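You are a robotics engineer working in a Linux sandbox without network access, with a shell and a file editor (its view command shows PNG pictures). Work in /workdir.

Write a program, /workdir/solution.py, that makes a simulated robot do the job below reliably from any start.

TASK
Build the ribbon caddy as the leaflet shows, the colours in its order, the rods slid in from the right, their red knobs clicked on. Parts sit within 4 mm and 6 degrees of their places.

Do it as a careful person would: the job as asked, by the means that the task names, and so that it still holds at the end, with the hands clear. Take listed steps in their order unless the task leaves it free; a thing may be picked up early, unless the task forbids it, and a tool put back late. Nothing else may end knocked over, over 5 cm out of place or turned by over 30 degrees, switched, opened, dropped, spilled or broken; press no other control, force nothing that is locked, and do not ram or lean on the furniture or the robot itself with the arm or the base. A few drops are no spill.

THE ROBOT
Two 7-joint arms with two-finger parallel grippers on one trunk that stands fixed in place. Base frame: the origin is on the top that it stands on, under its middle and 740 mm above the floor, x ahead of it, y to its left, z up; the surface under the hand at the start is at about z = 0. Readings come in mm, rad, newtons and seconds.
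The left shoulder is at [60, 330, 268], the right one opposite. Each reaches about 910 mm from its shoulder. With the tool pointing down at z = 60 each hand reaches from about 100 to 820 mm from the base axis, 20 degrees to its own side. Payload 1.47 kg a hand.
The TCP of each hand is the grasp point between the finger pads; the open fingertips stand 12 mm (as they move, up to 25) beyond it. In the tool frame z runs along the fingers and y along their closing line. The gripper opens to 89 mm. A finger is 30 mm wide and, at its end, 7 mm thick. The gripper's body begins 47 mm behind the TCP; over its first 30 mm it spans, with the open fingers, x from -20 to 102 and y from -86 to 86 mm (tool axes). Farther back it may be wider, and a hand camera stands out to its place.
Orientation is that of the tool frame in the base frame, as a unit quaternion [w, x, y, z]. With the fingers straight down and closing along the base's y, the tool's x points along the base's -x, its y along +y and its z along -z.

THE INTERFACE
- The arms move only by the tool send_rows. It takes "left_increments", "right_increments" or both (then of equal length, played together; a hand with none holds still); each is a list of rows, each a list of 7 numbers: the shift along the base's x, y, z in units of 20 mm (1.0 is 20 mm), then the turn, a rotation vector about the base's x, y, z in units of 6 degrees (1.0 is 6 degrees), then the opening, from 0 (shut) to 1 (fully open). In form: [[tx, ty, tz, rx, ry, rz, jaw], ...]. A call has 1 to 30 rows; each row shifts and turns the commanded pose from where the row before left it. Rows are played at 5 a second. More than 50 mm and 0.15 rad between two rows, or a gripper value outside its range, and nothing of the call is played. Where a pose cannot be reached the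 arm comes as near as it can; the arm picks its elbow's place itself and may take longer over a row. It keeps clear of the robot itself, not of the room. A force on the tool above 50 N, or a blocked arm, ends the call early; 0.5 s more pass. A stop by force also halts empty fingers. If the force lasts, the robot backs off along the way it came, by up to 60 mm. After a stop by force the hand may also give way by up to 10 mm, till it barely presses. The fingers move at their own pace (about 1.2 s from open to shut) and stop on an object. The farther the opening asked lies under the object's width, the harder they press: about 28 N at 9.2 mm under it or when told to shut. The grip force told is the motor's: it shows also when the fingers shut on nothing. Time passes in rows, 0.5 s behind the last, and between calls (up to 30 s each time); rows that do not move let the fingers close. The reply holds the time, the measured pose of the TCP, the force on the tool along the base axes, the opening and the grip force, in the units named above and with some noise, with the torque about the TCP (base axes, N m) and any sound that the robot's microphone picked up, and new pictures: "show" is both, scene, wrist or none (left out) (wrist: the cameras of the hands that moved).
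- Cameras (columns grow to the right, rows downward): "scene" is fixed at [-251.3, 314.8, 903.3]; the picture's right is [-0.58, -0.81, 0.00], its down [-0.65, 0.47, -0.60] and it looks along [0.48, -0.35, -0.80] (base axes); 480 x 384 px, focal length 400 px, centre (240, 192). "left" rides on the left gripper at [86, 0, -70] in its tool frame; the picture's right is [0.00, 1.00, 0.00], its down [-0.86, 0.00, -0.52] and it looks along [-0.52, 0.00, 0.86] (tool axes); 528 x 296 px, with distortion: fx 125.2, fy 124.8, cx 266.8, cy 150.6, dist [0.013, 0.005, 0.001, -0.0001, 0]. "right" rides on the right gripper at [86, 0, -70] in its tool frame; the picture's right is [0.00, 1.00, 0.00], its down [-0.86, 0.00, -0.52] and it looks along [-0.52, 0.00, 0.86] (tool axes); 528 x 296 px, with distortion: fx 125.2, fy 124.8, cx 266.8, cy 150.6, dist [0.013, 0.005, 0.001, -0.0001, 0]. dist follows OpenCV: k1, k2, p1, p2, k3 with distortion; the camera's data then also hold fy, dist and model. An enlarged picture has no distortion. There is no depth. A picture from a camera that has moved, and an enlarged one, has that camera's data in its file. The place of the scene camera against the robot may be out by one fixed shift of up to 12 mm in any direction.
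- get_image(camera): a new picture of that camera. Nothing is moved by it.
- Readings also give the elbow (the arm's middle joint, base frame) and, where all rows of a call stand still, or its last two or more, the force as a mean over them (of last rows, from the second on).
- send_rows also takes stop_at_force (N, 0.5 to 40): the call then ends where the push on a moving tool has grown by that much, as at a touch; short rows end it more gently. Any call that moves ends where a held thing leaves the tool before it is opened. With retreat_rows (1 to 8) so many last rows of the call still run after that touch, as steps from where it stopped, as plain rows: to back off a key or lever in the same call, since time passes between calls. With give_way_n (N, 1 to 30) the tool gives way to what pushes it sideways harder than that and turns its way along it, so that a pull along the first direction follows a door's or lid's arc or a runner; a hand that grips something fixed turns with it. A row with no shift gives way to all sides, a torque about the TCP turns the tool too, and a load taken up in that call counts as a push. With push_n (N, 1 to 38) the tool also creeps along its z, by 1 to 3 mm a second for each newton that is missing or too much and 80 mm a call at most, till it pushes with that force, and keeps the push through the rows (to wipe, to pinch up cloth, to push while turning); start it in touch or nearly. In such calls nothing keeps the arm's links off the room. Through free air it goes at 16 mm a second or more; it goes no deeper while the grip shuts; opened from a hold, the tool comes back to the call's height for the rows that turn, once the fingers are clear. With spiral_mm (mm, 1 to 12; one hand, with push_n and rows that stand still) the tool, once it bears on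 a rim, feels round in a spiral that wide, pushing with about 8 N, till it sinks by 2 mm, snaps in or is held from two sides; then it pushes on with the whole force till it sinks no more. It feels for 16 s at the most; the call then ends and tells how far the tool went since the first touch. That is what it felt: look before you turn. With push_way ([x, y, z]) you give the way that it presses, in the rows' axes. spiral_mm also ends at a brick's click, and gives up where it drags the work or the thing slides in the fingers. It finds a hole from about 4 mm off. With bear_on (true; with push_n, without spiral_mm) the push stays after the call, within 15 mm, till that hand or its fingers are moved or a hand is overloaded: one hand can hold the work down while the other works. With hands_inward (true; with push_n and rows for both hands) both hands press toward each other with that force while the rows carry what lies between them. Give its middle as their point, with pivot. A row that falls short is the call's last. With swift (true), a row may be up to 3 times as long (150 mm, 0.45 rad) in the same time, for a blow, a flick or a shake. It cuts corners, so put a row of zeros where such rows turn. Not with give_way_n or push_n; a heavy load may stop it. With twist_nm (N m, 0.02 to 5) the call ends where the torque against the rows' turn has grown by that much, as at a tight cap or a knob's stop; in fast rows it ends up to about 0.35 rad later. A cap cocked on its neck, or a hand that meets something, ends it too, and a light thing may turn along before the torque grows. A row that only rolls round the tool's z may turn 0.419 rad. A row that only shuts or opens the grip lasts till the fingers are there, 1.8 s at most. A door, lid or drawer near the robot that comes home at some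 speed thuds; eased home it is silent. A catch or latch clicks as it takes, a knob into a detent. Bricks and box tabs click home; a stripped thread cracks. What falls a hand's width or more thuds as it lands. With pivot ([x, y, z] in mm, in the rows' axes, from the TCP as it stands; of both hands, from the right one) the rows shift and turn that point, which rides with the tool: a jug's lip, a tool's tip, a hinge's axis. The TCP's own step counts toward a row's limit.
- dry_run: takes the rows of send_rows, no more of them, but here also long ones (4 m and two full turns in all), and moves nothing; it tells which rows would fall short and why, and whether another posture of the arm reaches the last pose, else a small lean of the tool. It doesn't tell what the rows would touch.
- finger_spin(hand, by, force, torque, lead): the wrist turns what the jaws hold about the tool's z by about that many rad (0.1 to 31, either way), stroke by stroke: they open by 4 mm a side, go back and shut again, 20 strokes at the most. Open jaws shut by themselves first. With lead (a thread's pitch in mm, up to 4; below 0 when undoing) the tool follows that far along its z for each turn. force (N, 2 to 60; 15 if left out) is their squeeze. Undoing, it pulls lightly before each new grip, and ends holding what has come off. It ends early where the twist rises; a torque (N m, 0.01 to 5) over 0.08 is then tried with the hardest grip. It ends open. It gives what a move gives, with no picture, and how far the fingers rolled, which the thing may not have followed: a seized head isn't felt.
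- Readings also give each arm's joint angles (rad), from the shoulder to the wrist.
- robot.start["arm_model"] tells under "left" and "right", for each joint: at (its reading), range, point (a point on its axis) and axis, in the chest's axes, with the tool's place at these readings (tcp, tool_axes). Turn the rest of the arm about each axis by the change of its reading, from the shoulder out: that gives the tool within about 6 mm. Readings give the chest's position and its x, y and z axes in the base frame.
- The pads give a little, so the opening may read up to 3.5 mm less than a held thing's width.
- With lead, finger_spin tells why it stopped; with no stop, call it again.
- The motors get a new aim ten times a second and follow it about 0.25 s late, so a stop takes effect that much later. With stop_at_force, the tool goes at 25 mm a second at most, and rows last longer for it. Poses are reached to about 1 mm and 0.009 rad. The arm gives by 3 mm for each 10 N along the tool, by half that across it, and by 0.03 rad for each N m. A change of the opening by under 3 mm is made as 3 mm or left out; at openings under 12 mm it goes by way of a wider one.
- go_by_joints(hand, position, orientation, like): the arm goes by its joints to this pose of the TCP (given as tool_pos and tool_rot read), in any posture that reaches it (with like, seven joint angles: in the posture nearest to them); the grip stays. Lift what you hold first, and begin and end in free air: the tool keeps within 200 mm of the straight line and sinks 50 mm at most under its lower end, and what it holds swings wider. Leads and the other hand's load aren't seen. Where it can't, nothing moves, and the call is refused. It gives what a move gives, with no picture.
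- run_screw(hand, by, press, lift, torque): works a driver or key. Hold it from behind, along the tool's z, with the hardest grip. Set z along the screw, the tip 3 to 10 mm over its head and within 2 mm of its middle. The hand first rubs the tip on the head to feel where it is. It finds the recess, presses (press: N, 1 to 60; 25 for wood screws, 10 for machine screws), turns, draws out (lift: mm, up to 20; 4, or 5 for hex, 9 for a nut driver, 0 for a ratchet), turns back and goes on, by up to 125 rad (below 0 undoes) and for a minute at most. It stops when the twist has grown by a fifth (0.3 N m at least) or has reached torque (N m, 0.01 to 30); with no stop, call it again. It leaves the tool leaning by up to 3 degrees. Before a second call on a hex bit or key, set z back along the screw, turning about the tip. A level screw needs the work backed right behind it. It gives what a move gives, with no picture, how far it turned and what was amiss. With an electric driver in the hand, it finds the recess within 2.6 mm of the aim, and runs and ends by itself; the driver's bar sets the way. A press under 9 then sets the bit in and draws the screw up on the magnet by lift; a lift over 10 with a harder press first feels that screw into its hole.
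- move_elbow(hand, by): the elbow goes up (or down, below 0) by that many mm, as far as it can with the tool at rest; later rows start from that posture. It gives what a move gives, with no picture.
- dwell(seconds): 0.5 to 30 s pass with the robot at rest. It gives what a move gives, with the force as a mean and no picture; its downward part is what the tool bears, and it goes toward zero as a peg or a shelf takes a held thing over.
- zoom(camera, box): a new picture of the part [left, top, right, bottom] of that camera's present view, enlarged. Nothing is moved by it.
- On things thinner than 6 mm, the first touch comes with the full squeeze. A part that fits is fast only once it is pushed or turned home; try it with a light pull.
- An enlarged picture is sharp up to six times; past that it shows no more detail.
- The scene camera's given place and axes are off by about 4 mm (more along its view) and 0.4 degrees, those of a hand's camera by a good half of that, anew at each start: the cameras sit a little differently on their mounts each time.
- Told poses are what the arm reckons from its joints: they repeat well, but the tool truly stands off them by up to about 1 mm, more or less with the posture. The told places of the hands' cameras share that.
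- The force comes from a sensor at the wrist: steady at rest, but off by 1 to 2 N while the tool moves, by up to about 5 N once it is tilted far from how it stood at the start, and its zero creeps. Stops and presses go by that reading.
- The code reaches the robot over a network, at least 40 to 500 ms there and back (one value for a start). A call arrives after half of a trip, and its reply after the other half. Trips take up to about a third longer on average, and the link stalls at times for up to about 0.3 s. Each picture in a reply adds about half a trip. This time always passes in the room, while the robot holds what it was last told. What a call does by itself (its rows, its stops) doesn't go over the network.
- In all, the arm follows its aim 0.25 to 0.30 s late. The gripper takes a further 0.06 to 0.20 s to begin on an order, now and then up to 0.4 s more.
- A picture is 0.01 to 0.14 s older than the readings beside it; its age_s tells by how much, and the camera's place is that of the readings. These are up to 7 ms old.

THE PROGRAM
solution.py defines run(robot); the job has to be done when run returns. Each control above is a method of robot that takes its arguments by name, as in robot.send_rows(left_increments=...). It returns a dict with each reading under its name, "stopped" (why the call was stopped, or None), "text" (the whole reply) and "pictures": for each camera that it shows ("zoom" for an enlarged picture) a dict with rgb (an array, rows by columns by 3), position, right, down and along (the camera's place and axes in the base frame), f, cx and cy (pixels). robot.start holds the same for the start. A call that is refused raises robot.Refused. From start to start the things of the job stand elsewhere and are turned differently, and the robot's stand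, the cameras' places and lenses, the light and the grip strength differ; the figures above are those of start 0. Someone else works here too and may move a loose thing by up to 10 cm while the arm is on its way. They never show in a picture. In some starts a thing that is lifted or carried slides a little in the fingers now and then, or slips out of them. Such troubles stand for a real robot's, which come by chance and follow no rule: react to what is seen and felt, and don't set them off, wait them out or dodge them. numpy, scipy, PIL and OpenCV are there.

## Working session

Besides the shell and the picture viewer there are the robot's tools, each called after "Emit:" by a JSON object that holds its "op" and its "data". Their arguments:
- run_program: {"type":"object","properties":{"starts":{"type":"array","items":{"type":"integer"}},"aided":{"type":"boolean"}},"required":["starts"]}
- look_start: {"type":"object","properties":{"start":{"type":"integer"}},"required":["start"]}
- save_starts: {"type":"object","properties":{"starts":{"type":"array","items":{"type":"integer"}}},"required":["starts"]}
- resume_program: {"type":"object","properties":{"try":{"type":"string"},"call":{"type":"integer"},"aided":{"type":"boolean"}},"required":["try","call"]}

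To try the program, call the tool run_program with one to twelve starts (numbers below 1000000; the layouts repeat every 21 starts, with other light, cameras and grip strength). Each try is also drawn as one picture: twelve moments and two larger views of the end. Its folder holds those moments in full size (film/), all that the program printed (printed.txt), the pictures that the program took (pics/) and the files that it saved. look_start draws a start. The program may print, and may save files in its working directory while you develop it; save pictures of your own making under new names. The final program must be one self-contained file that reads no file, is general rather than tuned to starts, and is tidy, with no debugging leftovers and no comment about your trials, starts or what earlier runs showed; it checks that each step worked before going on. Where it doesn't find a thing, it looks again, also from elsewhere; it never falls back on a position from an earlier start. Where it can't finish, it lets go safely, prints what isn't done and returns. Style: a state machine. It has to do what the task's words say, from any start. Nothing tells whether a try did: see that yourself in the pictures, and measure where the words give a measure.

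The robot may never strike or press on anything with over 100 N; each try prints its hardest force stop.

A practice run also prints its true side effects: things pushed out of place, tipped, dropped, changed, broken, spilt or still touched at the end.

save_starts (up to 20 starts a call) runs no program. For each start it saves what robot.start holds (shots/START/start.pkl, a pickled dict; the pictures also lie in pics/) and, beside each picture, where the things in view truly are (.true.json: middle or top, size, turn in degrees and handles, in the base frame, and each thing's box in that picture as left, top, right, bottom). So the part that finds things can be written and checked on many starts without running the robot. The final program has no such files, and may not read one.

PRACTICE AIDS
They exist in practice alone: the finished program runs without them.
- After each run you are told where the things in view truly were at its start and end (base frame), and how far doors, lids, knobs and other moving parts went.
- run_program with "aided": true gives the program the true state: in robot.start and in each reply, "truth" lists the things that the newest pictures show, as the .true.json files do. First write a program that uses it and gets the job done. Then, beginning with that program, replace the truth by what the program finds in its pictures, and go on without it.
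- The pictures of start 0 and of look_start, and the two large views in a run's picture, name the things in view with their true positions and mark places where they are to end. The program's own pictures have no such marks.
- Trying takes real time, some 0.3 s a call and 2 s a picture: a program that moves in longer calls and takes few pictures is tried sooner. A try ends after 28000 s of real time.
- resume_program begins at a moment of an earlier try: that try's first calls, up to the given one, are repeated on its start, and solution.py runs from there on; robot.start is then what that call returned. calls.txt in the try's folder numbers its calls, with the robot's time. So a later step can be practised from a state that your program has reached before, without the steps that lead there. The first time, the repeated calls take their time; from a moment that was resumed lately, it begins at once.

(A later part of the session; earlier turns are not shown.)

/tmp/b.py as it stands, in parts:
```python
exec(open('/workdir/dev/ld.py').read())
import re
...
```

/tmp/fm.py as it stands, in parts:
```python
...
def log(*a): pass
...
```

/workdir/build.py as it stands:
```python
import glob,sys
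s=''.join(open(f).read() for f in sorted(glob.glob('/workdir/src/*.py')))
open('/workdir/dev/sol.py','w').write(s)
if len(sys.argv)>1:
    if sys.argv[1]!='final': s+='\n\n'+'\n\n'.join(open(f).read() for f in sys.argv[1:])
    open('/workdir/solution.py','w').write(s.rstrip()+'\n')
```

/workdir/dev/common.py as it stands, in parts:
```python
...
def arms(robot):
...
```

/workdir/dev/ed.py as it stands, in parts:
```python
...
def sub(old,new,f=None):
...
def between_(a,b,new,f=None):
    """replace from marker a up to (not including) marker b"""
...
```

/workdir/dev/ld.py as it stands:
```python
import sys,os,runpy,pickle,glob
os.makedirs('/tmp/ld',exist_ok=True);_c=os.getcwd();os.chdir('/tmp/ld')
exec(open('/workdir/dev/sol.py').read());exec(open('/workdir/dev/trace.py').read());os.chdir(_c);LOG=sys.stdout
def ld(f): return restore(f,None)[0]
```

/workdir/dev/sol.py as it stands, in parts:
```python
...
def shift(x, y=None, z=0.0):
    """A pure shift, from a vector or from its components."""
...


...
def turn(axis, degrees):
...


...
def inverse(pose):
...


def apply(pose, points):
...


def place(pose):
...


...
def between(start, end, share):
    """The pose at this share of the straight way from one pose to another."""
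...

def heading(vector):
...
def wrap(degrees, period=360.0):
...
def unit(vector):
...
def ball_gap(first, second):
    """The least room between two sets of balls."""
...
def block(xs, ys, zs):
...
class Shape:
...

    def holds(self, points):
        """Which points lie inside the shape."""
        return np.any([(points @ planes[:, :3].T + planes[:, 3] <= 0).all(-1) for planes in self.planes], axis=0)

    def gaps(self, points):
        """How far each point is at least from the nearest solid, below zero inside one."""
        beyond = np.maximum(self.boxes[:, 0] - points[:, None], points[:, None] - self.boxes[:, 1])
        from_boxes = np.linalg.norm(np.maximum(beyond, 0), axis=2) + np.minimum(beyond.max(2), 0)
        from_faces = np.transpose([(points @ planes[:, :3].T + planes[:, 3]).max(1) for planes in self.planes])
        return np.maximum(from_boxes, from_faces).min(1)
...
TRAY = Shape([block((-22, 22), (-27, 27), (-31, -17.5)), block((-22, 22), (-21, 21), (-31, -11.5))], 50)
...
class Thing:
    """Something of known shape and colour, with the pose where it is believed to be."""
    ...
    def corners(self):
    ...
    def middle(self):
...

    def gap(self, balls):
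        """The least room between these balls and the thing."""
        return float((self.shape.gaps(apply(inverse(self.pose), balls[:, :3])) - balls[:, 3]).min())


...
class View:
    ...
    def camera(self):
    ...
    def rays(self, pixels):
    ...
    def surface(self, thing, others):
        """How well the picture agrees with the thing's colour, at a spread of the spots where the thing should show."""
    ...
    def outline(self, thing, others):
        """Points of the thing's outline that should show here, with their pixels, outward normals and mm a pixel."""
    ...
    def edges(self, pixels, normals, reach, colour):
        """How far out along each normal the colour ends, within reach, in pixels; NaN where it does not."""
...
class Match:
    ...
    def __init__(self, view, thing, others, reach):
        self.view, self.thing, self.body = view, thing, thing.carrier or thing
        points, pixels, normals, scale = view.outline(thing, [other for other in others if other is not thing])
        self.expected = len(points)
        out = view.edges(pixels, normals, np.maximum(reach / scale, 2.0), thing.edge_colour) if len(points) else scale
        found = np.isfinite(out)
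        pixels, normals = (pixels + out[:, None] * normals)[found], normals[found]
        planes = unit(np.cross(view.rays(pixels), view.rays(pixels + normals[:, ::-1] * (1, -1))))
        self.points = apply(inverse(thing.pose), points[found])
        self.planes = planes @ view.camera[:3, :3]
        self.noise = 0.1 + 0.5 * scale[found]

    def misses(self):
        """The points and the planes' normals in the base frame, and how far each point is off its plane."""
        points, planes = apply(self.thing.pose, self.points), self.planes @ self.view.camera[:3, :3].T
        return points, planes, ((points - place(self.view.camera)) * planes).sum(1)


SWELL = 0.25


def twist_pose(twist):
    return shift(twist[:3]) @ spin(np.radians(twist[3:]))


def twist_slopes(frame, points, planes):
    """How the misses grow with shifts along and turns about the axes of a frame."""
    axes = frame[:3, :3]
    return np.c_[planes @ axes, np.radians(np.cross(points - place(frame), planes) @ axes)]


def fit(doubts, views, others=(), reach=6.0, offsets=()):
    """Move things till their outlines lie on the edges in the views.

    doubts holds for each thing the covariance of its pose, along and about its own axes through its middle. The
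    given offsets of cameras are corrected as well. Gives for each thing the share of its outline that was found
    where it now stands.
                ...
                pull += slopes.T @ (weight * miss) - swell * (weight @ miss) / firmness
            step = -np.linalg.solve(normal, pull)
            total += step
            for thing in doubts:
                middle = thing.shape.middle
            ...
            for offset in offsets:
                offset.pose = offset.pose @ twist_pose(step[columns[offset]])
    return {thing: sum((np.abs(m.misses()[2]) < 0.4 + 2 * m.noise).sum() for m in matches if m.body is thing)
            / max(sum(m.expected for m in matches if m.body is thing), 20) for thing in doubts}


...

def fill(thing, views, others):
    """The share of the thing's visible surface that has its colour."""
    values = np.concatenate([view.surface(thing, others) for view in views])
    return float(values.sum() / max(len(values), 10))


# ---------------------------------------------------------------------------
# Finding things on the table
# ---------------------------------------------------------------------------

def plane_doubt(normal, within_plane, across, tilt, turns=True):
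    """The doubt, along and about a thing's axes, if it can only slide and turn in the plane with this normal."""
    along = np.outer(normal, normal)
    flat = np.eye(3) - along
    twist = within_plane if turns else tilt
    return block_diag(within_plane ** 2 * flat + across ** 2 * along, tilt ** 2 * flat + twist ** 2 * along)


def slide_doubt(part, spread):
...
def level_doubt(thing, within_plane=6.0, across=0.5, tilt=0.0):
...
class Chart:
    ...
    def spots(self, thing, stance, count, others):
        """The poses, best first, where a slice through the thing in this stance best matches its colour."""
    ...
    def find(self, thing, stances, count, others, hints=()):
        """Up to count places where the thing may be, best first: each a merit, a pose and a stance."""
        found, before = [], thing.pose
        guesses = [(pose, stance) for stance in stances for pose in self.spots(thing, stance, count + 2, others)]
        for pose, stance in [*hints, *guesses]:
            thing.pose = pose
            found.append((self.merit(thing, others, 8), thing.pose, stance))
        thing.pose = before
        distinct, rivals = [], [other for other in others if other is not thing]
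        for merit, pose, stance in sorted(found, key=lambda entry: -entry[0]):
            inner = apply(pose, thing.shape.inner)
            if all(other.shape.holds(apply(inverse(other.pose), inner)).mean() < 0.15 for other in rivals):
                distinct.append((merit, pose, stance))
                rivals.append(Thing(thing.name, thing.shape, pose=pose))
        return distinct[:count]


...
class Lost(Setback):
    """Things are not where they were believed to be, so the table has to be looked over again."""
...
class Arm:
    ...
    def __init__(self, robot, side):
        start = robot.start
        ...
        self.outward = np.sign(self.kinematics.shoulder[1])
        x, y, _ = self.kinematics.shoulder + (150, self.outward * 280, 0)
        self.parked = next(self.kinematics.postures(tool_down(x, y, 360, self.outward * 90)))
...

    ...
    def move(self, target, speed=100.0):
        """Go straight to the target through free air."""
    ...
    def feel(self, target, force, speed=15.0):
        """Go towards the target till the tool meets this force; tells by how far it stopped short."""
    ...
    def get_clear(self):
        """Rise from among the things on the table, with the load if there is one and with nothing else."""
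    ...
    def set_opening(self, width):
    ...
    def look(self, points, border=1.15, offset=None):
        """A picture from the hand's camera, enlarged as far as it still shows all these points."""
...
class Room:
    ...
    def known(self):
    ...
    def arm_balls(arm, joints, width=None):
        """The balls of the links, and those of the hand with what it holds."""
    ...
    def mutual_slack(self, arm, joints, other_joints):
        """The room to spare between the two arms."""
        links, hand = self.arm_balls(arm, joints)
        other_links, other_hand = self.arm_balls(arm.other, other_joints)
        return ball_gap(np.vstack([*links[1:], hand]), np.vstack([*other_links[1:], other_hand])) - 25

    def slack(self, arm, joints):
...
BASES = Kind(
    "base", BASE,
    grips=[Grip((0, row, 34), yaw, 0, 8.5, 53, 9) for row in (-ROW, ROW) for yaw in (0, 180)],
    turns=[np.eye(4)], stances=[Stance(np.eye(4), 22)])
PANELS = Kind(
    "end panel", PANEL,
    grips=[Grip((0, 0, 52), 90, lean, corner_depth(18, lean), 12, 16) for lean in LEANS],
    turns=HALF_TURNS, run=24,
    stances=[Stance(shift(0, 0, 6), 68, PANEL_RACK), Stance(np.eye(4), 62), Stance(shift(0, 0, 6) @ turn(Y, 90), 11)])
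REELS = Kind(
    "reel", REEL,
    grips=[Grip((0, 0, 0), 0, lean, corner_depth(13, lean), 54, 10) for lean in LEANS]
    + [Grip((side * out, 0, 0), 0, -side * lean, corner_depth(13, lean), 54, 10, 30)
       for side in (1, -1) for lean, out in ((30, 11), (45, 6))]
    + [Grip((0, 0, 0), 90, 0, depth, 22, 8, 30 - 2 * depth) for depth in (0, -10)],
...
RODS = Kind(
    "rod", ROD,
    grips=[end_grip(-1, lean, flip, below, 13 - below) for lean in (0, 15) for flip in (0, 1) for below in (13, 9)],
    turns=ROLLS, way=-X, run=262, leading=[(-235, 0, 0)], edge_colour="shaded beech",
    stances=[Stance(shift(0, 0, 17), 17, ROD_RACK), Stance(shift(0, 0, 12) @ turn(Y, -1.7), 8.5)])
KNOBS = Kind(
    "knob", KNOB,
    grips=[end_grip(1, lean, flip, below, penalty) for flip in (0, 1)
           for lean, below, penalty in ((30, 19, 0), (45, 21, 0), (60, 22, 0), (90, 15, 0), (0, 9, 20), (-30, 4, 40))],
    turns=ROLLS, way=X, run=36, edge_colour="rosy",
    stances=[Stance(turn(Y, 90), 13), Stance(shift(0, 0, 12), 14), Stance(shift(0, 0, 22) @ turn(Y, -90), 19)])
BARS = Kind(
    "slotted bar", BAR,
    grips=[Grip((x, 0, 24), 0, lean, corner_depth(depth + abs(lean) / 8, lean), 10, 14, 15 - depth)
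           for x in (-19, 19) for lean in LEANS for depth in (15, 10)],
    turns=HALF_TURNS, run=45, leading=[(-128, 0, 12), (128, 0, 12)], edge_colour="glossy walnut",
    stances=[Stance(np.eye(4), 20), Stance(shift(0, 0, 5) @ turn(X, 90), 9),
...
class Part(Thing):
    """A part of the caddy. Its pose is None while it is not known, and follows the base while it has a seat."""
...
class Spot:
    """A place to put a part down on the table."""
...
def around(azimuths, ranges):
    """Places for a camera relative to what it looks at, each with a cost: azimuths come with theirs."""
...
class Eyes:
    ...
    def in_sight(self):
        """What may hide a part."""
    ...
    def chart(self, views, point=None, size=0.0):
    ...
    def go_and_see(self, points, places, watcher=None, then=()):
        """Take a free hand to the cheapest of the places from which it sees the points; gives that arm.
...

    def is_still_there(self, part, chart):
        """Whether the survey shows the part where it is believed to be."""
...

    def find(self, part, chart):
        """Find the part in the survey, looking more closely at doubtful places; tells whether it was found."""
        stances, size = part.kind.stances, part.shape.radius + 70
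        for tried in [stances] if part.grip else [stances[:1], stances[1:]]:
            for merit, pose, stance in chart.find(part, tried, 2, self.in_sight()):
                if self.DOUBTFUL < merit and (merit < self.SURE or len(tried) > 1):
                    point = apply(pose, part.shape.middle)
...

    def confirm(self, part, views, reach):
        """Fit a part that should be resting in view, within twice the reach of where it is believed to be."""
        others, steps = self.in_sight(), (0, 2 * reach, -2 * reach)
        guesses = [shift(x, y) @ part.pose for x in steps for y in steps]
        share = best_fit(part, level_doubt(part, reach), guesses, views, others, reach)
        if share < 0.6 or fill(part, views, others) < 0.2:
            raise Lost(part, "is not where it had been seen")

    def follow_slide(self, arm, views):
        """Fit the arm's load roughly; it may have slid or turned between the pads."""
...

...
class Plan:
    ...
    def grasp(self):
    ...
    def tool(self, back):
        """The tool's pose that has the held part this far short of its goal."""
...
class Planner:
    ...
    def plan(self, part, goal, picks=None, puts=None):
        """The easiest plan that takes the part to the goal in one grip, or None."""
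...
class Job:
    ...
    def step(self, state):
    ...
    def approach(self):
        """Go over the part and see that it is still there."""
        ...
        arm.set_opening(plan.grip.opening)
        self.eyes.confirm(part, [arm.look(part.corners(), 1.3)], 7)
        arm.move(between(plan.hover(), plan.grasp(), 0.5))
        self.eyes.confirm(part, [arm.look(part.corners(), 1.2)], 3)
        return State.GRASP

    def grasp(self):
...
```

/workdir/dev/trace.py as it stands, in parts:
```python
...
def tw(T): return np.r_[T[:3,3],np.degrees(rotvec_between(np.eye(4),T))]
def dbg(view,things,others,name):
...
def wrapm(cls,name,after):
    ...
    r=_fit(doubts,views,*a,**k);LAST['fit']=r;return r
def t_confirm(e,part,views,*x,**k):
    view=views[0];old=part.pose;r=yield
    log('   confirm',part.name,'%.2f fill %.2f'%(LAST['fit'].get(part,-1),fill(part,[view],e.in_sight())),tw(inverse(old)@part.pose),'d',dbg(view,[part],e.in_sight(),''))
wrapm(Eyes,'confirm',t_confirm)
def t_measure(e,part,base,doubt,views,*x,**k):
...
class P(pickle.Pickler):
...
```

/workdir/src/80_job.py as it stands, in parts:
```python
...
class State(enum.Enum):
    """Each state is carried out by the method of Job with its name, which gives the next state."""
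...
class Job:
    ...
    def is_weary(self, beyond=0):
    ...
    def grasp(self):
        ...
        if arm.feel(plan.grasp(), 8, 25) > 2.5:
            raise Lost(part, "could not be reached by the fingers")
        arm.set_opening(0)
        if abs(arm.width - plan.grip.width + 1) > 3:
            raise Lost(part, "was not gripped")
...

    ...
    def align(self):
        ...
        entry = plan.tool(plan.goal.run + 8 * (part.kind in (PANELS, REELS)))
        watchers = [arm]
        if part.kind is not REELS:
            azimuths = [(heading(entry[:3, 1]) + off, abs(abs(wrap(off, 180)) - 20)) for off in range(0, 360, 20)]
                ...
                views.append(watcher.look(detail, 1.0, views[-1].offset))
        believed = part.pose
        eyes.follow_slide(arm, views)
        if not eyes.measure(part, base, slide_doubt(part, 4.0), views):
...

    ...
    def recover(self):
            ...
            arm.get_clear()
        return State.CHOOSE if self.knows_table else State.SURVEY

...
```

```bash
cd /workdir && cp -r src /tmp/src_bak4 && cat dev/ed.py && cat > /tmp/e.py <<'E'
exec(open('/workdir/dev/ed.py').read())
sub("(150, self.outward * 280, 0)","(280, self.outward * 280, 0)")
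sub('''        """The room to spare between the two arms."""
        links, hand = self.arm_balls(arm, joints)
        other_links, other_hand = self.arm_balls(arm.other, other_joints)
        return ball_gap(np.vstack([*links[1:], hand]), np.vstack([*other_links[1:], other_hand])) - 25
''','''        """The room to spare between the two arms, whose bulky upper parts get a wider berth."""
        both = self.arm_balls(arm, joints), self.arm_balls(arm.other, other_joints)
        return ball_gap(*(np.vstack([links[1], np.vstack(links[2:4]) + (0, 0, 0, 30), *links[4:], hand])
                          for links, hand in both)) - 25
''')
sub('''        self.expected = len(points)
''','')
sub('''        pixels, normals = (pixels + out[:, None] * normals)[found], normals[found]
        planes = unit(np.cross(view.rays(pixels), view.rays(pixels + normals[:, ::-1] * (1, -1))))
        self.points = apply(inverse(thing.pose), points[found])
        self.planes = planes @ view.camera[:3, :3]
''','''        pixels = pixels + np.nan_to_num(out)[:, None] * normals
        self.expected = unit(np.cross(view.rays(pixels), view.rays(pixels + normals[:, ::-1] * (1, -1))))
        self.points = apply(inverse(thing.pose), points[found])
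        self.planes = self.expected[found] @ view.camera[:3, :3]
''')
sub('''((points - place(self.view.camera)) * planes).sum(1)

''','''((points - place(self.view.camera)) * planes).sum(1)

    def borne_out(self):
        """The normals of the planes on which their points now lie."""
        _, planes, miss = self.misses()
        return planes[np.abs(miss) < 0.4 + 2 * self.noise]


def outline_share(matches):
    """The share of an outline that lies on edges.

    The worst direction counts by half, since the sides of a long thing still fit when it has moved along them.
    """
    found = np.vstack([match.borne_out() for match in matches])
    expected = np.vstack([match.expected for match in matches])
    share = len(found) / max(len(expected), 20)
    ways = np.transpose([apply(turn(Z, angle), X) for angle in range(0, 180, 10)])
    by_way = (np.square(found @ ways).sum(0) + 3 * share) / (np.square(expected @ ways).sum(0) + 3)
    return (share + by_way.min()) / 2

''')
between_("    return {thing: sum((np.abs(m.misses()","def fill(",'''    return {thing: outline_share([match for match in matches if match.body is thing]) for thing in doubts}


''')
sub('''    return float(values.sum() / max(len(values), 10))
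''','''    return float(values.sum() / max(len(values), 10))


def best_fit(thing, doubt, guesses, views, others, reach):
    """Fit the thing from one guess after another till one agrees well; gives the best one's share and fill."""
    found = []
    for guess in guesses:
        thing.pose = guess
        share, filled = fit({thing: doubt}, views, others, reach)[thing], fill(thing, views, others)
        found.append((share * filled + 0.05 * (not found), share, filled, thing.pose))
        if share > 0.8 and filled > 0.6:
            break
    _, share, filled, thing.pose = max(found, key=lambda entry: entry[0])
    return share, filled
''')
sub('''        others, steps = self.in_sight(), (0, 2 * reach, -2 * reach)
''','''        others = self.in_sight() + [thing for thing in self.room.known() if thing.shape is TRAY]
        steps = 0, 2 * reach, -2 * reach
''')
sub('''        share = best_fit(part, level_doubt(part, reach), guesses, views, others, reach)
        if share < 0.6 or fill(part, views, others) < 0.2:
''','''        share, filled = best_fit(part, level_doubt(part, reach), guesses, views, others, reach)
        if share < 0.55 or filled < 0.3:
''')
sub('''        found, before = [], thing.pose
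        guesses = [(pose, stance) for stance in stances for pose in self.spots(thing, stance, count + 2, others)]
        for pose, stance in [*hints, *guesses]:
            thing.pose = pose
            found.append((self.merit(thing, others, 8), thing.pose, stance))
        thing.pose = before
        distinct, rivals = [], [other for other in others if other is not thing]
        for merit, pose, stance in sorted(found, key=lambda entry: -entry[0]):
            inner = apply(pose, thing.shape.inner)
            if all(other.shape.holds(apply(inverse(other.pose), inner)).mean() < 0.15 for other in rivals):
                distinct.append((merit, pose, stance))
                rivals.append(Thing(thing.name, thing.shape, pose=pose))
        return distinct[:count]
''','''        found, distinct, before, rivals = [], [], thing.pose, [other for other in others if other is not thing]
        guesses = [(pose, stance) for stance in stances for pose in self.spots(thing, stance, count + 2, others)]
        for pose, stance in [*hints, *guesses]:
            thing.pose = pose
            if not thing.overlaps(rivals):
                found.append((self.merit(thing, others, 8), thing.pose, stance))
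        thing.pose = before
        for merit, pose, stance in sorted(found, key=lambda entry: -entry[0]):
            rival = Thing(thing.name, thing.shape, pose=pose)
            if not rival.overlaps(rivals):
                distinct.append((merit, pose, stance))
                rivals.append(rival)
        return distinct[:count]
''')
sub('''    def gap(self, balls):
        """The least room between these balls and the thing."""''','''    def holds(self, points):
        return self.shape.holds(apply(inverse(self.pose), points))

    def overlaps(self, others):
        inner = apply(self.pose, self.shape.inner)
        return any(other.holds(inner).mean() > 0.15 for other in others)

    def gap(self, balls):
        """The least room between these balls and the thing."""''')
sub('''    def find(self, part, chart):
''','''    def places_in_holders(self, stance):
        """Poses in this stance in the known holders of its sort, and in those that may adjoin them in a row."""
        return [(holder.pose @ shift(2 * step * holder.shape.high * X), stance)
                for holder in self.room.known() if holder.shape is stance.holder for step in (-1, 0, 1)]

    def find(self, part, chart):
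''')
sub('''        for tried in [stances] if part.grip else [stances[:1], stances[1:]]:
            for merit, pose, stance in chart.find(part, tried, 2, self.in_sight()):
''','''        for tried in [stances] if part.grip else [stances[:1], stances[1:]]:
            for merit, pose, stance in chart.find(part, tried, 2, self.in_sight(), self.places_in_holders(stances[0])):
''')
sub("return State.CHOOSE if self.knows_table else State.SURVEY","return State.CHOOSE if self.knows_table or self.is_weary() else State.SURVEY")
between_("        watchers = [arm]\n","        believed = part.pose\n",'''        watcher = arm if part.kind is REELS else eyes.watch(plan, entry)
        eyes.confirm(base, [watcher.look(base.corners(), 1.1)], 7)
        if arm.feel(entry, 6, 25) > 3:
            raise Lost(part, "met something on the way to its seat")
        views = eyes.pictures(arm, part, base, part.kind in (REELS, KNOBS))
        if watcher is not arm:
            views += eyes.pictures(watcher, part, base, part.kind in (RODS, KNOBS))
        if part.kind is RODS:  # the hand that holds a rod does not see its tip
            views += eyes.pictures(eyes.watch(plan, entry, views[-1:]), part, base, True)
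''')
sub('''    def is_still_there(self''','''    def watch(self, plan, tool, unlike=()):
        """Take the free hand to where it sees from the side what the plan's hand will lead in at this pose.

        It looks from another direction than the views in unlike did. Gives its arm.
        """
        leading = apply(tool @ plan.part.in_hand, plan.part.kind.leading)
        azimuths = [(heading(tool[:3, 1]) + off, abs(abs(wrap(off, 180)) - 20)) for off in range(0, 360, 20)]
        taken = [unit(place(view.camera) - leading.mean(0)) for view in unlike]
        places = [(cost + sum(250 * max(unit(offset) @ way - 0.4, 0) for way in taken), offset)
                  for cost, offset in around(azimuths, ((170, 140), (150, 190), (230, 180), (300, 240)))]
        return self.go_and_see(leading, places, plan.arm.other, plan.put_postures)

    @staticmethod
    def pictures(arm, part, base, with_detail):
        """A picture of part and base together, and if asked a closer one of where the part will go in first."""
        whole = arm.look(np.vstack([part.corners(), base.corners()]), 1.05)
        if not with_detail:
            return [whole]
        detail = apply(part.pose, part.kind.leading) + block((-30, 30), (-30, 30), (-30, 30))
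        return [whole, arm.look(detail, 1.0, whole.offset)]

    def is_still_there(self''')
sub('''            raise Lost(part, "could not be reached by the fingers")
''','''            raise Lost(part, "could not be reached by the fingers")
        self.eyes.confirm(part, [arm.look(part.corners(), 1.2)], 2)
''')
E
python3 /tmp/e.py && python3 build.py && git diff --stat 2>/dev/null; grep -n "def align" -A28 src/80_job.py
```

```text
import glob
def sub(old,new,f=None):
    fs=[g for g in ([f] if f else glob.glob('/workdir/src/*.py')) if old in open(g).read()]
    assert len(fs)==1 and open(fs[0]).read().count(old)==1,('NOT UNIQUE/FOUND',fs,old[:80])
    s=open(fs[0]).read();open(fs[0],'w').write(s.replace(old,new))
def between_(a,b,new,f=None):
    """replace from marker a up to (not including) marker b"""
    fs=[g for g in ([f] if f else glob.glob('/workdir/src/*.py')) if a in open(g).read()]
    assert len(fs)==1 and open(fs[0]).read().count(a)==1,('NOT UNIQUE/FOUND',fs,a)
    s=open(fs[0]).read();i=s.index(a);j=s.index(b,i+1) if b else len(s);open(fs[0],'w').write(s[:i]+new+s[j:])
209:    def align(self):
210-        """Bring the load before its seat, and measure where the two truly are."""
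211-        plan, arm, part, base, eyes = self.plan, self.plan.arm, self.plan.part, self.base, self.eyes
212-        entry = plan.tool(plan.goal.run + 8 * (part.kind in (PANELS, REELS)))
213-        watcher = arm if part.kind is REELS else eyes.watch(plan, entry)
214-        eyes.confirm(base, [watcher.look(base.corners(), 1.1)], 7)
215-        if arm.feel(entry, 6, 25) > 3:
216-            raise Lost(part, "met something on the way to its seat")
217-        views = eyes.pictures(arm, part, base, part.kind in (REELS, KNOBS))
218-        if watcher is not arm:
219-            views += eyes.pictures(watcher, part, base, part.kind in (RODS, KNOBS))
220-        if part.kind is RODS:  # the hand that holds a rod does not see its tip
221-            views += eyes.pictures(eyes.watch(plan, entry, views[-1:]), part, base, True)
222-        believed = part.pose
223-        eyes.follow_slide(arm, views)
224-        if not eyes.measure(part, base, slide_doubt(part, 4.0), views):
225-            raise Setback(f"the {part.name} is not seen clearly before its seat")
226-        part.in_hand = inverse(arm.pose) @ part.pose
227-        if distance(believed, part.pose) > 4.5 or angle_between(believed, part.pose) > 4:
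228-            raise Setback(f"the {part.name} has slid in the fingers")
229-        return {RODS: State.SLIDE_ROD, KNOBS: State.FIT_KNOB}.get(part.kind, State.LOWER)
230-
231-    def lower(self):
232-        """Lower a panel, reel or bar into its seat."""
233-        plan, arm, part, seat = self.plan, self.plan.arm, self.plan.part, self.plan.goal
234-        arm.settle(plan.tool(seat.run - 8))
235-        arm.feel(plan.tool(-4), 5, 12)
236-        for _ in range(3):
237-            if seat.shortfall(part) > 3.5:
```

```bash
cd /workdir && cat > /tmp/c.py <<'E'
__name__='x'
exec(open('/tmp/b.py').read().replace("exec(open('/workdir/dev/ld.py').read())","__name__='__main__';exec(open('/workdir/dev/ld.py').read());__name__='x'"))
j=ld('/workdir/runs/033_start49/s0402_CHOOSE.pkl');a=j.room.left
class R:
    Refused=KeyError
    def zoom(s,camera,box):
        k=528/(box[2]-box[0]);cam=a.pose@a.told_mount
        return dict(pictures=dict(zoom=dict(rgb=np.full((296,528,3),128,np.uint8),f=a.lens['f']*k,cx=(a.lens['cx']-box[0])*k,cy=(a.lens['cy']-box[1])*k,position=cam[:3,3],right=cam[:3,0],down=cam[:3,1],along=cam[:3,2])))
a.robot=R()
for K in (BASES,PANELS,REELS,RODS,KNOBS,BARS):
    out=[]
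    for g in K.grips:
        p=Part(K,'red',a.pose@inverse(g.pose));a.width=g.opening
        v=a.look(p.corners(),1.2);out.append((len(v.outline(p,[])[0]),len(v.surface(p,[]))))
    print(K.name,out)
E
python3 /tmp/c.py
```

```text
base [(49, 189), (48, 187), (48, 205), (49, 185)]
end panel [(119, 250), (100, 243), (93, 250), (104, 232), (67, 250), (95, 217), (69, 250)]
reel [(50, 124), (55, 173), (38, 110), (27, 217), (45, 94), (46, 250), (48, 85), (45, 96), (48, 86), (30, 239), (45, 250), (44, 250), (46, 250)]
rod [(41, 138), (43, 145), (52, 154), (52, 154), (67, 226), (72, 240), (56, 160), (52, 161)]
knob [(39, 250), (53, 250), (53, 250), (51, 250), (56, 250), (48, 250), (36, 250), (32, 250), (36, 250), (51, 250), (51, 250), (53, 250)]
slotted bar [(30, 219), (32, 226), (28, 204), (32, 214), (26, 208), (28, 213), (28, 197), (32, 203), (12, 209), (14, 209), (37, 190), (37, 193), (0, 250), (0, 220), (37, 216), (39, 225), (33, 185), (35, 191), (26, 250), (28, 250), (31, 170), (33, 178), (12, 247), (14, 249), (31, 159), (31, 166), (35, 250), (42, 250)]
```

```bash
cd /workdir && cat > /tmp/e.py <<'E'
exec(open('/workdir/dev/ed.py').read())
between_("    def confirm(self, part, views, reach):","    def follow_slide",'''    def confirm(self, part, arm, reach):
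        """Fit a part that should rest in this hand's view, within twice the reach of where it is believed to be.

        Where little of its outline shows, its colour has to do.
        """
        view, steps = arm.look(part.corners(), 1.25), (0, 2 * reach, -2 * reach)
        others = [thing for thing in self.in_sight() if thing is not part]
        others += [thing for thing in self.room.known() if thing.shape is TRAY]
        share, filled = 1.0, fill(part, [view], others)
        if len(view.outline(part, others)[0]) > 20:
            guesses = [shift(x, y) @ part.pose for x in steps for y in steps]
            share, filled = best_fit(part, level_doubt(part, reach), guesses, [view], others, reach)
        if share < 0.55 or filled < 0.3:
            raise Lost(part, "is not where it had been seen")

''')
sub("self.eyes.confirm(part, [arm.look(part.corners(), 1.3)], 7)\n        arm.move(","self.eyes.confirm(part, arm, 7)\n        arm.move(")
sub("self.eyes.confirm(part, [arm.look(part.corners(), 1.2)], 3)","self.eyes.confirm(part, arm, 3)")
sub("self.eyes.confirm(part, [arm.look(part.corners(), 1.2)], 2)","self.eyes.confirm(part, arm, 2)")
sub("self.eyes.confirm(part, [arm.look(part.corners(), 1.3)], 7)","self.eyes.confirm(part, arm, 7)")
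sub("eyes.confirm(base, [watcher.look(base.corners(), 1.1)], 7)","eyes.confirm(base, watcher, 7)")
f='/workdir/dev/trace.py'
between_("def t_confirm(","wrapm(Eyes,'confirm'",'''def t_look(a,*x,**k):
    LAST['view']=yield
wrapm(Arm,'look',t_look)
_bf=best_fit
def best_fit(*a):
    LAST['bf']=_bf(*a);return LAST['bf']
def t_confirm(e,part,*x,**k):
    old=part.pose;LAST['bf']=(-1,-1);r=yield
    log('   confirm',part.name,'%.2f fill %.2f'%LAST['bf'],tw(inverse(old)@part.pose),'d',dbg(LAST['view'],[part],e.in_sight(),''))
''',f)
E
python3 /tmp/e.py && python3 build.py && cat dev/plan_all.py | head -40; cat /tmp/fm.py; (python3 dev/plan_all.py 0,1,2,3,4,5,6,7,8,9 > /tmp/pa1.txt 2>&1 &) ; (python3 dev/plan_all.py 10,11,12,13,14,15,16,17,18,19 > /tmp/pa2.txt 2>&1 &)
```

```text
"""planning only: python3 dev/plan_all.py 1,2"""
import sys,time
src=open('/workdir/dev/fake.py').read().split("if __name__")[0];exec(src)
np.set_printoptions(precision=2,suppress=True,linewidth=200)
def setup(n,seed=0):
    f=Fake(n,seed);j=Job(f);j.base.pose=f.base.pose;P=f.parts[1:]
    for p in j.parts:
        q=next(q for q in P if (q.kind,q.colour)==(p.kind,p.colour));P.remove(q);p.pose=q.pose
        if p.holder.shape: p.holder.pose=p.pose
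    j.room.furniture=[Thing('leaflet',LEAFLET,pose=shift(525,f.yc,0))]
    for a in j.room.arms: a.joints=a.parked;a.pose=a.kinematics.tool_pose(a.parked);a.width=30
    return j
def show(p):
    return '%s%d/%.0f/%.0f'%(p.arm.side[0],p.part.kind.grips.index(p.grip),slant(p.grasp()),slant(p.goal.pose@p.last_turn@p.grip.pose))+''.join('{%s%.0f}'%(k,v) for k,e in zip('ab',(p.pick_postures,p.put_postures)) for v in [min(ROOM[0].own_slack(p.arm,q,p.grip.opening) for q in e)] if v<10)
ROOM=[0]
def go(n):
    t0=time.time();j=setup(n);pl=j.planner;out=[];ROOM[0]=j.room
    j.eyes.read_label=lambda b:0;H=[];_h=j.rehearse
    def h(*a): H.append(_h(*a));return H[-1]
    j.rehearse=h;j.choose_site();out.append('hitches%s'%H)
    if j.plan: out.append(show(j.plan));j.base.pose=j.plan.goal.pose
    out.append('%s %.0f (%.0fs)'%(place(j.base.pose)[:2].round(),heading(j.base.pose[:3,0]),time.time()-t0))
    for seat in j.seats:
        parts=j.candidates(seat);t1=time.time()
        p=next(filter(None,(m(q,seat) for m in (pl.plan,pl.relay) for q in parts)),None);s=''
        if p and p.goal is not seat: s=show(p)+'>';p.part.pose=p.goal.pose;p=pl.plan(p.part,seat)
        part=p.part if p else parts[0];s+=show(p) if p else 'FAIL(%s)'%seat.name
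        if seat.kind is RODS:
            part.pose=shift(-85*seat.way)@seat.pose;u=next((u for a in j.room.arms[::-1] for u in pl.pushes(part,seat,a)),None)
            s+='+%s'%(u.attitude[:2],) if u else '+NOPUSH'
        if seat.kind is KNOBS:
            if p and not pl.backing(j.rod_of(seat),p,p.put_postures[1:]): s+='+NOBACK'
            part.pose=shift(-4*seat.way)@seat.pose
            if not any(pl.backing(j.rod_of(seat),u,u.postures) for u in pl.pushes(part,seat,j.room.left)): s+='+NOCLICK'
        part.seat=seat;out.append(s.replace(' ','')+('(%.0fs)'%(time.time()-t1) if time.time()-t1>5 else ''))
    print(n,' '.join(out),'%.0fs'%(time.time()-t0),flush=True)
if __name__=='__main__':
    for n in sys.argv[1].split(','): go(int(n))
import sys
exec(open('/workdir/dev/ld.py').read())
def log(*a): pass
for f in sys.argv[1:]:
    j=ld(f);e=j.eyes;ch=e.chart(e.views);out=[]
    if 'RECOVER' in f:
        print(f,'base merit %.2f'%ch.merit(j.base,e.in_sight(),5),[(p.name,e.is_still_there(p,ch)) for p in j.parts if not j.is_threaded(p)]);continue
    j.base.pose=None
    for p in [j.base]+sorted(j.parts,key=lambda part: (part.colour == "black", part.kind is KNOBS)):
        r=ch.find(p,p.kind.stances[:1],2,e.in_sight())
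        out.append('%s %s'%(p.name.split()[0],'/'.join('%.2f'%m for m,_,_ in r)))
        if r: p.pose=r[0][1]
    print(f,' | '.join(out),flush=True)
```

```bash
cd /workdir && cat > dev/x6.py <<'E'
def hook(job,robot):
    state=State.SURVEY
    while state is not State.CHOOSE: state=job.step(state)
    rng=np.random.default_rng(int(abs(job.base.pose[0,3])*100));pl=job.planner;eyes=job.eyes;T0=[]
    for n,i in enumerate([17,16,19,18,14,15,0,1,2,3,4,5,7,8]):
        part=job.parts[i]
        try:
            plan=pl.plan(part,Spot(shift(0,0,3)@part.pose))
            if not plan: log('noplan',part.name);continue
            job.plan=plan;arm=plan.arm;job.approach()
            hover=plan.hover();arm.feel(plan.grasp(),8,25);eyes.confirm(part,arm,2);arm.set_opening(0)
            g=arm.pose;arm.move(part.kind.lift@arm.pose,40);s=rng.uniform(.25,.9)
            arm.move(between(arm.pose,hover,s));h=place(arm.pose)-place(g)
            before=[t['centre'] for t in LAST.get('truth',[])];at=part.middle()+h
            arm.set_opening(min(plan.grip.width+8,88));arm.move(hover)
            old=part.pose;part.pose=shift(h)@old;views=[]
            for az in (0,180,90,270):
                try: a=eyes.go_and_see([at*(1,1,0)],around([(az+o,abs(o)) for o in (0,20,-20,40,-40)],((150,220),(120,260),(200,300))))
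                except Setback: continue
                views.append(a.look([at*(1,1,0)+apply(turn(Z,an),(part.shape.radius+90)*X) for an in range(0,360,30)],1.0))
            tr=[t for t in LAST['truth'] if part.kind.name.split()[-1] in t['name'].split()[-1:]]
            tr=[t for t in tr if all(np.linalg.norm(t['centre']-p.middle())>6 for p in job.parts if p is not part and p.pose is not None)]
            t=min(tr,key=lambda t:np.linalg.norm(t['centre']-at),default=None)
            log('DROP',n,part.name,'from',h,'->',t and (np.array(t['centre'])-apply(old,part.shape.middle)*(1,1,0),t['yaw'],t['tilt']))
            part.pose=None;v=eyes.views;eyes.views=views
            P(open('drop%02d.pkl'%n,'wb')).dump((job,i,dict(at=at,truth=t,old=old)));eyes.views=v
            cv2.imwrite('drop%02d.jpg'%n,views[0].rgb[...,::-1])
            if t:
                part.pose=shift(np.array(t['centre'])-apply(old,part.shape.middle))@old
        except Setback as e:
            log('!!',e)
            for a in job.room.arms: a.get_clear()
    raise SystemExit
E
sleep 420; cat /tmp/pa1.txt /tmp/pa2.txt | cut -c1-420
```

```text
0 hitches[0] r2/0/0 [ 305. -140.] -83 (86s) r0/0/0 r2/15/15 r11/15/0 r0/0/0 l0/15/0 r0/0/0 r11/15/0 l0/0/0 l0/0/0 l0/0/0 l0/15/0 l0/0/0 r0/0/0+(0,0) r0/0/0+(0,0) r3/0/0>l2/30/61(37s) r2/30/30>l7/45/45(26s) r15/0/0 l1/0/0 164s
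1 hitches[0] r3/0/0 [315.  20.] -90 (71s) r1/15/15 r2/15/15 l11/0/0 l0/0/0 r11/45/0(13s) l0/0/0 l0/15/0 l0/0/0 l11/45/0(18s) l0/0/0 l11/30/0(11s) l0/0/0 r2/0/0+(0,0) r2/0/15+(0,0) l7/45/45 l6/60/33(5s) l15/0/0 l15/0/0 132s
2 hitches[0] l3/0/0 [275. 180.] -97 (46s) r0/0/0 r0/0/0 l0/15/0 l0/0/0 l0/15/0 l0/0/0 l1/21/15 l2/15/15 l1/15/15 l0/0/0 l0/0/0 l0/0/0 r2/0/0+(0,0) r2/0/15+(0,0) l7/45/45(10s) l7/45/45(8s) l15/0/0 l5/15/15 78s
10 hitches[0] l3/0/0 [275.  70.] -90 (48s) r0/0/0 r0/0/0 l2/21/15(6s) l0/0/0 l1/15/15 l0/0/0 r0/15/0 l0/0/0 l2/21/15{a9}(6s) l0/0/0 l0/15/0 l0/0/0 r0/0/0+(0,0) r0/0/15+(0,0) l7/45/45(5s) l6/60/30(7s) l1/0/0 l15/0/0 81s
11 hitches[0] r3/0/0 [225.  10.] -90 (36s) l0/0/0 l2/15/15 l1/15/15 l0/0/0 l1/15/15 l0/0/0 r0/15/0 l0/0/0 l0/15/0 l0/0/0 l0/15/0 l0/0/0 r0/0/15+(0,0) r5/15/33+(15,0)(6s) l7/45/47(7s) l6/60/33 l15/0/0 l3/15/15{b5} 65s
12 hitches[0] r1/0/0 [285. -10.] -90 (54s) l0/0/0 l0/0/0 r0/15/0 l0/0/0 r0/15/0 l0/0/0 r0/15/0 l0/0/0 r0/15/0 l0/0/0 r0/15/0 l0/0/0 r2/0/0+(0,0) r2/0/15+(15,0) l7/45/45 r3/0/0>l2/30/60(29s) l15/0/0 l15/0/0 97s
```

```bash
cd /workdir && sleep 560; cat /tmp/pa1.txt /tmp/pa2.txt | cut -c1-420 | awk '{print $1,$2,$3,$4,$5,$6,$7,$8}'; grep -c 'FAIL\|NO' /tmp/pa1.txt /tmp/pa2.txt
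```

```text
0 hitches[0] r2/0/0 [ 305. -140.] -83 (86s)
1 hitches[0] r3/0/0 [315. 20.] -90 (71s) r1/15/15
2 hitches[0] l3/0/0 [275. 180.] -97 (46s) r0/0/0
3 hitches[0] r3/0/0 [265. 130.] -97 (37s) l0/0/0
4 hitches[0] r2/0/0 [315. -80.] -97 (77s) r2/15/15
5 hitches[0] l3/0/0 [295. 50.] -90 (40s) r0/0/0
6 hitches[0] l2/0/0 [225. -60.] -83 (58s) l0/0/0
7 hitches[0] r2/0/0 [ 285. -110.] -90 (107s)
10 hitches[0] l3/0/0 [275. 70.] -90 (48s) r0/0/0
11 hitches[0] r3/0/0 [225. 10.] -90 (36s) l0/0/0
12 hitches[0] r1/0/0 [285. -10.] -90 (54s) l0/0/0
13 hitches[0] r1/0/0 [ 295. -120.] -90 (103s)
14 hitches[0] r3/0/0 [355. -50.] -75 (63s) l2/15/15
15 hitches[0] l0/0/0 [345. 60.] -90 (72s) r1/15/15
16 hitches[0] l0/0/0 [295. 100.] -97 (31s) l0/0/0
17 hitches[0] [ 286. -133.] -94 (82s) r0/0/0
/tmp/pa1.txt:0
/tmp/pa2.txt:0
```

```bash
cd /workdir && while pgrep -f plan_all >/dev/null; do sleep 5; done; cat /tmp/pa1.txt /tmp/pa2.txt | grep  'FAIL\|NO\|Error'; wc -l /tmp/pa?.txt; python3 build.py dev/trace.py dev/x6.py
```

```text
  10 /tmp/pa1.txt
  10 /tmp/pa2.txt
  20 total
```

Emit:
{"op": "run_program", "data": {"starts": [5,12,13,15], "aided": true}}

```text
start 5: the program crashed; ended at 174 s after 97 calls; force stops 0; side effects: none; picture: runs/035_start5/film.png
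truly, at the start (base frame, mm): caddy base middle [251.0, 76.0, 20.0], turned 109.0 degrees; end panel middle [215.0, -158.0, 40.0], turned 10.0 degrees; slotted bar middle [441.0, 339.0, 12.0], turned -91.0 degrees; end panel middle [223.0, -206.0, 40.0], turned 10.0 degrees; slotted bar middle [470.0, 360.0, 12.0], turned -90.0 degrees; satin ribbon reel middle [341.0, 405.0, 31.0], turned -175.0 degrees; satin ribbon reel middle [207.0, 362.0, 31.0], turned -174.0 degrees; satin ribbon reel middle [349.0, 318.0, 31.0], turned -175.0 degrees; satin ribbon reel middle [198.0, 450.0, 31.0], turned -174.0 degrees; satin ribbon reel middle [334.0, 493.0, 31.0], turned -175.0 degrees; satin ribbon reel middle [211.0, 319.0, 31.0], turned -174.0 degrees; satin ribbon reel middle [345.0, 362.0, 31.0], turned -175.0 degrees; satin ribbon reel middle [202.0, 406.0, 31.0], turned -174.0 degrees; satin ribbon reel middle [337.0, 449.0, 31.0], turned -175.0 degrees; satin ribbon reel middle [216.0, 275.0, 31.0], turned -174.0 degrees; reel rod middle [463.0, -188.0, 17.0], turned -167.0 degrees
truly, at the end (base frame, mm): caddy base middle [251.0, 76.0, 20.0], turned 109.0 degrees; end panel middle [215.0, -158.0, 40.0], turned 10.0 degrees; slotted bar middle [442.0, 330.0, 12.0], turned -91.0 degrees; end panel middle [223.0, -206.0, 40.0], turned 10.0 degrees; slotted bar middle [471.0, 360.0, 12.0], turned -90.0 degrees; satin ribbon reel middle [341.0, 405.0, 31.0], turned -175.0 degrees; satin ribbon reel middle [207.0, 362.0, 31.0], turned -174.0 degrees; satin ribbon reel middle [349.0, 318.0, 31.0], turned -175.0 degrees; satin ribbon reel middle [198.0, 450.0, 31.0], turned -174.0 degrees; satin ribbon reel middle [334.0, 493.0, 31.0], turned -175.0 degrees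; satin ribbon reel middle [211.0, 319.0, 31.0], turned -174.0 degrees; satin ribbon reel middle [345.0, 362.0, 31.0], turned -175.0 degrees; satin ribbon reel middle [202.0, 406.0, 31.0], turned -174.0 degrees; satin ribbon reel middle [337.0, 449.0, 31.0], turned -175.0 degrees; satin ribbon reel middle [216.0, 275.0, 31.0], turned -174.0 degrees; reel rod middle [463.0, -188.0, 17.0], turned -167.0 degrees
Traceback (most recent call last):
  File "solution.py", line 2303, in run
    if 'hook' in G: hook(job,robot)
                    ~~~~^^^^^^^^^^^
  File "solution.py", line 2334, in hook
    part=job.parts[i]
         ~~~~~~~~~^^^
IndexError: list index out of range

start 12: the program crashed; ended at 232 s after 123 calls; force stops 0; side effects: none; picture: runs/035_start12/film.png
truly, at the start (base frame, mm): caddy base middle [234.0, -26.0, 20.0], turned 130.0 degrees; end panel middle [283.0, -237.0, 40.0], turned 7.0 degrees; slotted bar middle [425.0, 255.0, 12.0], turned -85.0 degrees; end panel middle [288.0, -285.0, 40.0], turned 7.0 degrees; slotted bar middle [483.0, 256.0, 12.0], turned -95.0 degrees; satin ribbon reel middle [333.0, 313.0, 31.0], turned -172.0 degrees; satin ribbon reel middle [209.0, 272.0, 31.0], turned 160.0 degrees; satin ribbon reel middle [346.0, 226.0, 31.0], turned -172.0 degrees; satin ribbon reel middle [239.0, 355.0, 31.0], turned 160.0 degrees; satin ribbon reel middle [321.0, 400.0, 31.0], turned -172.0 degrees; satin ribbon reel middle [195.0, 231.0, 31.0], turned 160.0 degrees; satin ribbon reel middle [340.0, 269.0, 31.0], turned -172.0 degrees; satin ribbon reel middle [224.0, 314.0, 31.0], turned 160.0 degrees; satin ribbon reel middle [327.0, 356.0, 31.0], turned -172.0 degrees; satin ribbon reel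 middle [180.0, 190.0, 31.0], turned 160.0 degrees; reel rod middle [426.0, -270.0, 17.0], turned 180.0 degrees
truly, at the end (base frame, mm): caddy base middle [234.0, -26.0, 20.0], turned 130.0 degrees; end panel middle [283.0, -237.0, 40.0], turned 7.0 degrees; slotted bar middle [426.0, 255.0, 12.0], turned -85.0 degrees; end panel middle [288.0, -285.0, 40.0], turned 7.0 degrees; slotted bar middle [482.0, 256.0, 12.0], turned -95.0 degrees; satin ribbon reel middle [333.0, 313.0, 31.0], turned -172.0 degrees; satin ribbon reel middle [209.0, 272.0, 31.0], turned 160.0 degrees; satin ribbon reel middle [346.0, 226.0, 31.0], turned -172.0 degrees; satin ribbon reel middle [239.0, 355.0, 31.0], turned 160.0 degrees; satin ribbon reel middle [321.0, 400.0, 31.0], turned -172.0 degrees; satin ribbon reel middle [195.0, 231.0, 31.0], turned 160.0 degrees; satin ribbon reel middle [340.0, 269.0, 31.0], turned -172.0 degrees; satin ribbon reel middle [224.0, 314.0, 31.0], turned 160.0 degrees; satin ribbon reel middle [327.0, 356.0, 31.0], turned -172.0 degrees; satin ribbon reel middle [180.0, 190.0, 31.0], turned 160.0 degrees; reel rod middle [426.0, -270.0, 17.0], turned 180.0 degrees
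Traceback (most recent call last):
  File "solution.py", line 2303, in run
    if 'hook' in G: hook(job,robot)
                    ~~~~^^^^^^^^^^^
  File "solution.py", line 2334, in hook
    part=job.parts[i]
         ~~~~~~~~~^^^
IndexError: list index out of range

start 13: the program crashed; ended at 202 s after 98 calls; force stops 0; side effects: none; picture: runs/035_start13/film.png
truly, at the start (base frame, mm): caddy base middle [295.0, -137.0, 20.0], turned 93.0 degrees; end panel middle [264.0, -367.0, 40.0], turned -25.0 degrees; slotted bar middle [410.0, 166.0, 12.0], turned -79.0 degrees; end panel middle [243.0, -410.0, 40.0], turned -25.0 degrees; slotted bar middle [486.0, 139.0, 12.0], turned -94.0 degrees; satin ribbon reel middle [274.0, 155.0, 31.0], turned -146.0 degrees; satin ribbon reel middle [125.0, 139.0, 31.0], turned -174.0 degrees; satin ribbon reel middle [324.0, 82.0, 31.0], turned -146.0 degrees; satin ribbon reel middle [116.0, 226.0, 31.0], turned -174.0 degrees; satin ribbon reel middle [225.0, 227.0, 31.0], turned -146.0 degrees; satin ribbon reel middle [129.0, 95.0, 31.0], turned -174.0 degrees; satin ribbon reel middle [299.0, 118.0, 31.0], turned -146.0 degrees; satin ribbon reel middle [120.0, 182.0, 31.0], turned -174.0 degrees; satin ribbon reel middle [250.0, 191.0, 31.0], turned -146.0 degrees; satin ribbon reel middle [134.0, 51.0, 31.0], turned -174.0 degrees; reel rod middle [426.0, -370.0, 17.0], turned 180.0 degrees
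truly, at the end (base frame, mm): caddy base middle [295.0, -137.0, 20.0], turned 93.0 degrees; end panel middle [264.0, -367.0, 40.0], turned -25.0 degrees; slotted bar middle [411.0, 166.0, 12.0], turned -79.0 degrees; end panel middle [243.0, -410.0, 40.0], turned -25.0 degrees; slotted bar middle [486.0, 139.0, 12.0], turned -94.0 degrees; satin ribbon reel middle [274.0, 155.0, 31.0], turned -146.0 degrees; satin ribbon reel middle [125.0, 139.0, 31.0], turned -174.0 degrees; satin ribbon reel middle [324.0, 82.0, 31.0], turned -146.0 degrees; satin ribbon reel middle [116.0, 226.0, 31.0], turned -174.0 degrees; satin ribbon reel middle [225.0, 227.0, 31.0], turned -146.0 degrees; satin ribbon reel middle [129.0, 95.0, 31.0], turned -174.0 degrees; satin ribbon reel middle [299.0, 118.0, 31.0], turned -146.0 degrees; satin ribbon reel middle [120.0, 182.0, 31.0], turned -174.0 degrees; satin ribbon reel middle [250.0, 191.0, 31.0], turned -146.0 degrees; satin ribbon reel middle [134.0, 51.0, 31.0], turned -174.0 degrees; reel rod middle [426.0, -370.0, 17.0], turned 180.0 degrees
Traceback (most recent call last):
  File "solution.py", line 2303, in run
    if 'hook' in G: hook(job,robot)
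                    ~~~~^^^^^^^^^^^
  File "solution.py", line 2334, in hook
    part=job.parts[i]
         ~~~~~~~~~^^^
IndexError: list index out of range

start 15: the program crashed; ended at 233 s after 120 calls; force stops 0; side effects: none; picture: runs/035_start15/film.png
truly, at the start (base frame, mm): caddy base middle [201.0, 22.0, 20.0], turned 66.0 degrees; end panel middle [235.0, -240.0, 40.0], turned -2.0 degrees; slotted bar middle [379.0, 348.0, 12.0], turned -92.0 degrees; end panel middle [233.0, -288.0, 40.0], turned -2.0 degrees; slotted bar middle [416.0, 344.0, 12.0], turned -87.0 degrees; satin ribbon reel middle [309.0, 321.0, 31.0], turned -179.0 degrees; satin ribbon reel middle [193.0, 338.0, 31.0], turned -179.0 degrees; satin ribbon reel middle [310.0, 233.0, 31.0], turned -179.0 degrees; satin ribbon reel middle [192.0, 426.0, 31.0], turned -179.0 degrees; satin ribbon reel middle [308.0, 409.0, 31.0], turned -179.0 degrees; satin ribbon reel middle [194.0, 294.0, 31.0], turned -179.0 degrees; satin ribbon reel middle [309.0, 277.0, 31.0], turned -179.0 degrees; satin ribbon reel middle [192.0, 382.0, 31.0], turned -179.0 degrees; satin ribbon reel middle [309.0, 365.0, 31.0], turned -179.0 degrees; satin ribbon reel middle [194.0, 250.0, 31.0], turned -179.0 degrees; reel rod middle [376.0, -220.0, 17.0], turned 180.0 degrees
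truly, at the end (base frame, mm): caddy base middle [201.0, 22.0, 20.0], turned 66.0 degrees; end panel middle [235.0, -240.0, 40.0], turned -2.0 degrees; slotted bar middle [379.0, 348.0, 12.0], turned -91.0 degrees; end panel middle [233.0, -288.0, 40.0], turned -2.0 degrees; slotted bar middle [416.0, 345.0, 12.0], turned -86.0 degrees; satin ribbon reel middle [309.0, 321.0, 31.0], turned -179.0 degrees; satin ribbon reel middle [193.0, 338.0, 31.0], turned -179.0 degrees; satin ribbon reel middle [310.0, 233.0, 31.0], turned -179.0 degrees; satin ribbon reel middle [192.0, 426.0, 31.0], turned -179.0 degrees; satin ribbon reel middle [308.0, 409.0, 31.0], turned -179.0 degrees; satin ribbon reel middle [194.0, 294.0, 31.0], turned -179.0 degrees; satin ribbon reel middle [309.0, 277.0, 31.0], turned -179.0 degrees; satin ribbon reel middle [192.0, 382.0, 31.0], turned -179.0 degrees; satin ribbon reel middle [309.0, 365.0, 31.0], turned -179.0 degrees; satin ribbon reel middle [194.0, 250.0, 31.0], turned -179.0 degrees; reel rod middle [376.0, -220.0, 17.0], turned 180.0 degrees
Traceback (most recent call last):
  File "solution.py", line 2303, in run
    if 'hook' in G: hook(job,robot)
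                    ~~~~^^^^^^^^^^^
  File "solution.py", line 2334, in hook
    part=job.parts[i]
         ~~~~~~~~~^^^
IndexError: list index out of range
```

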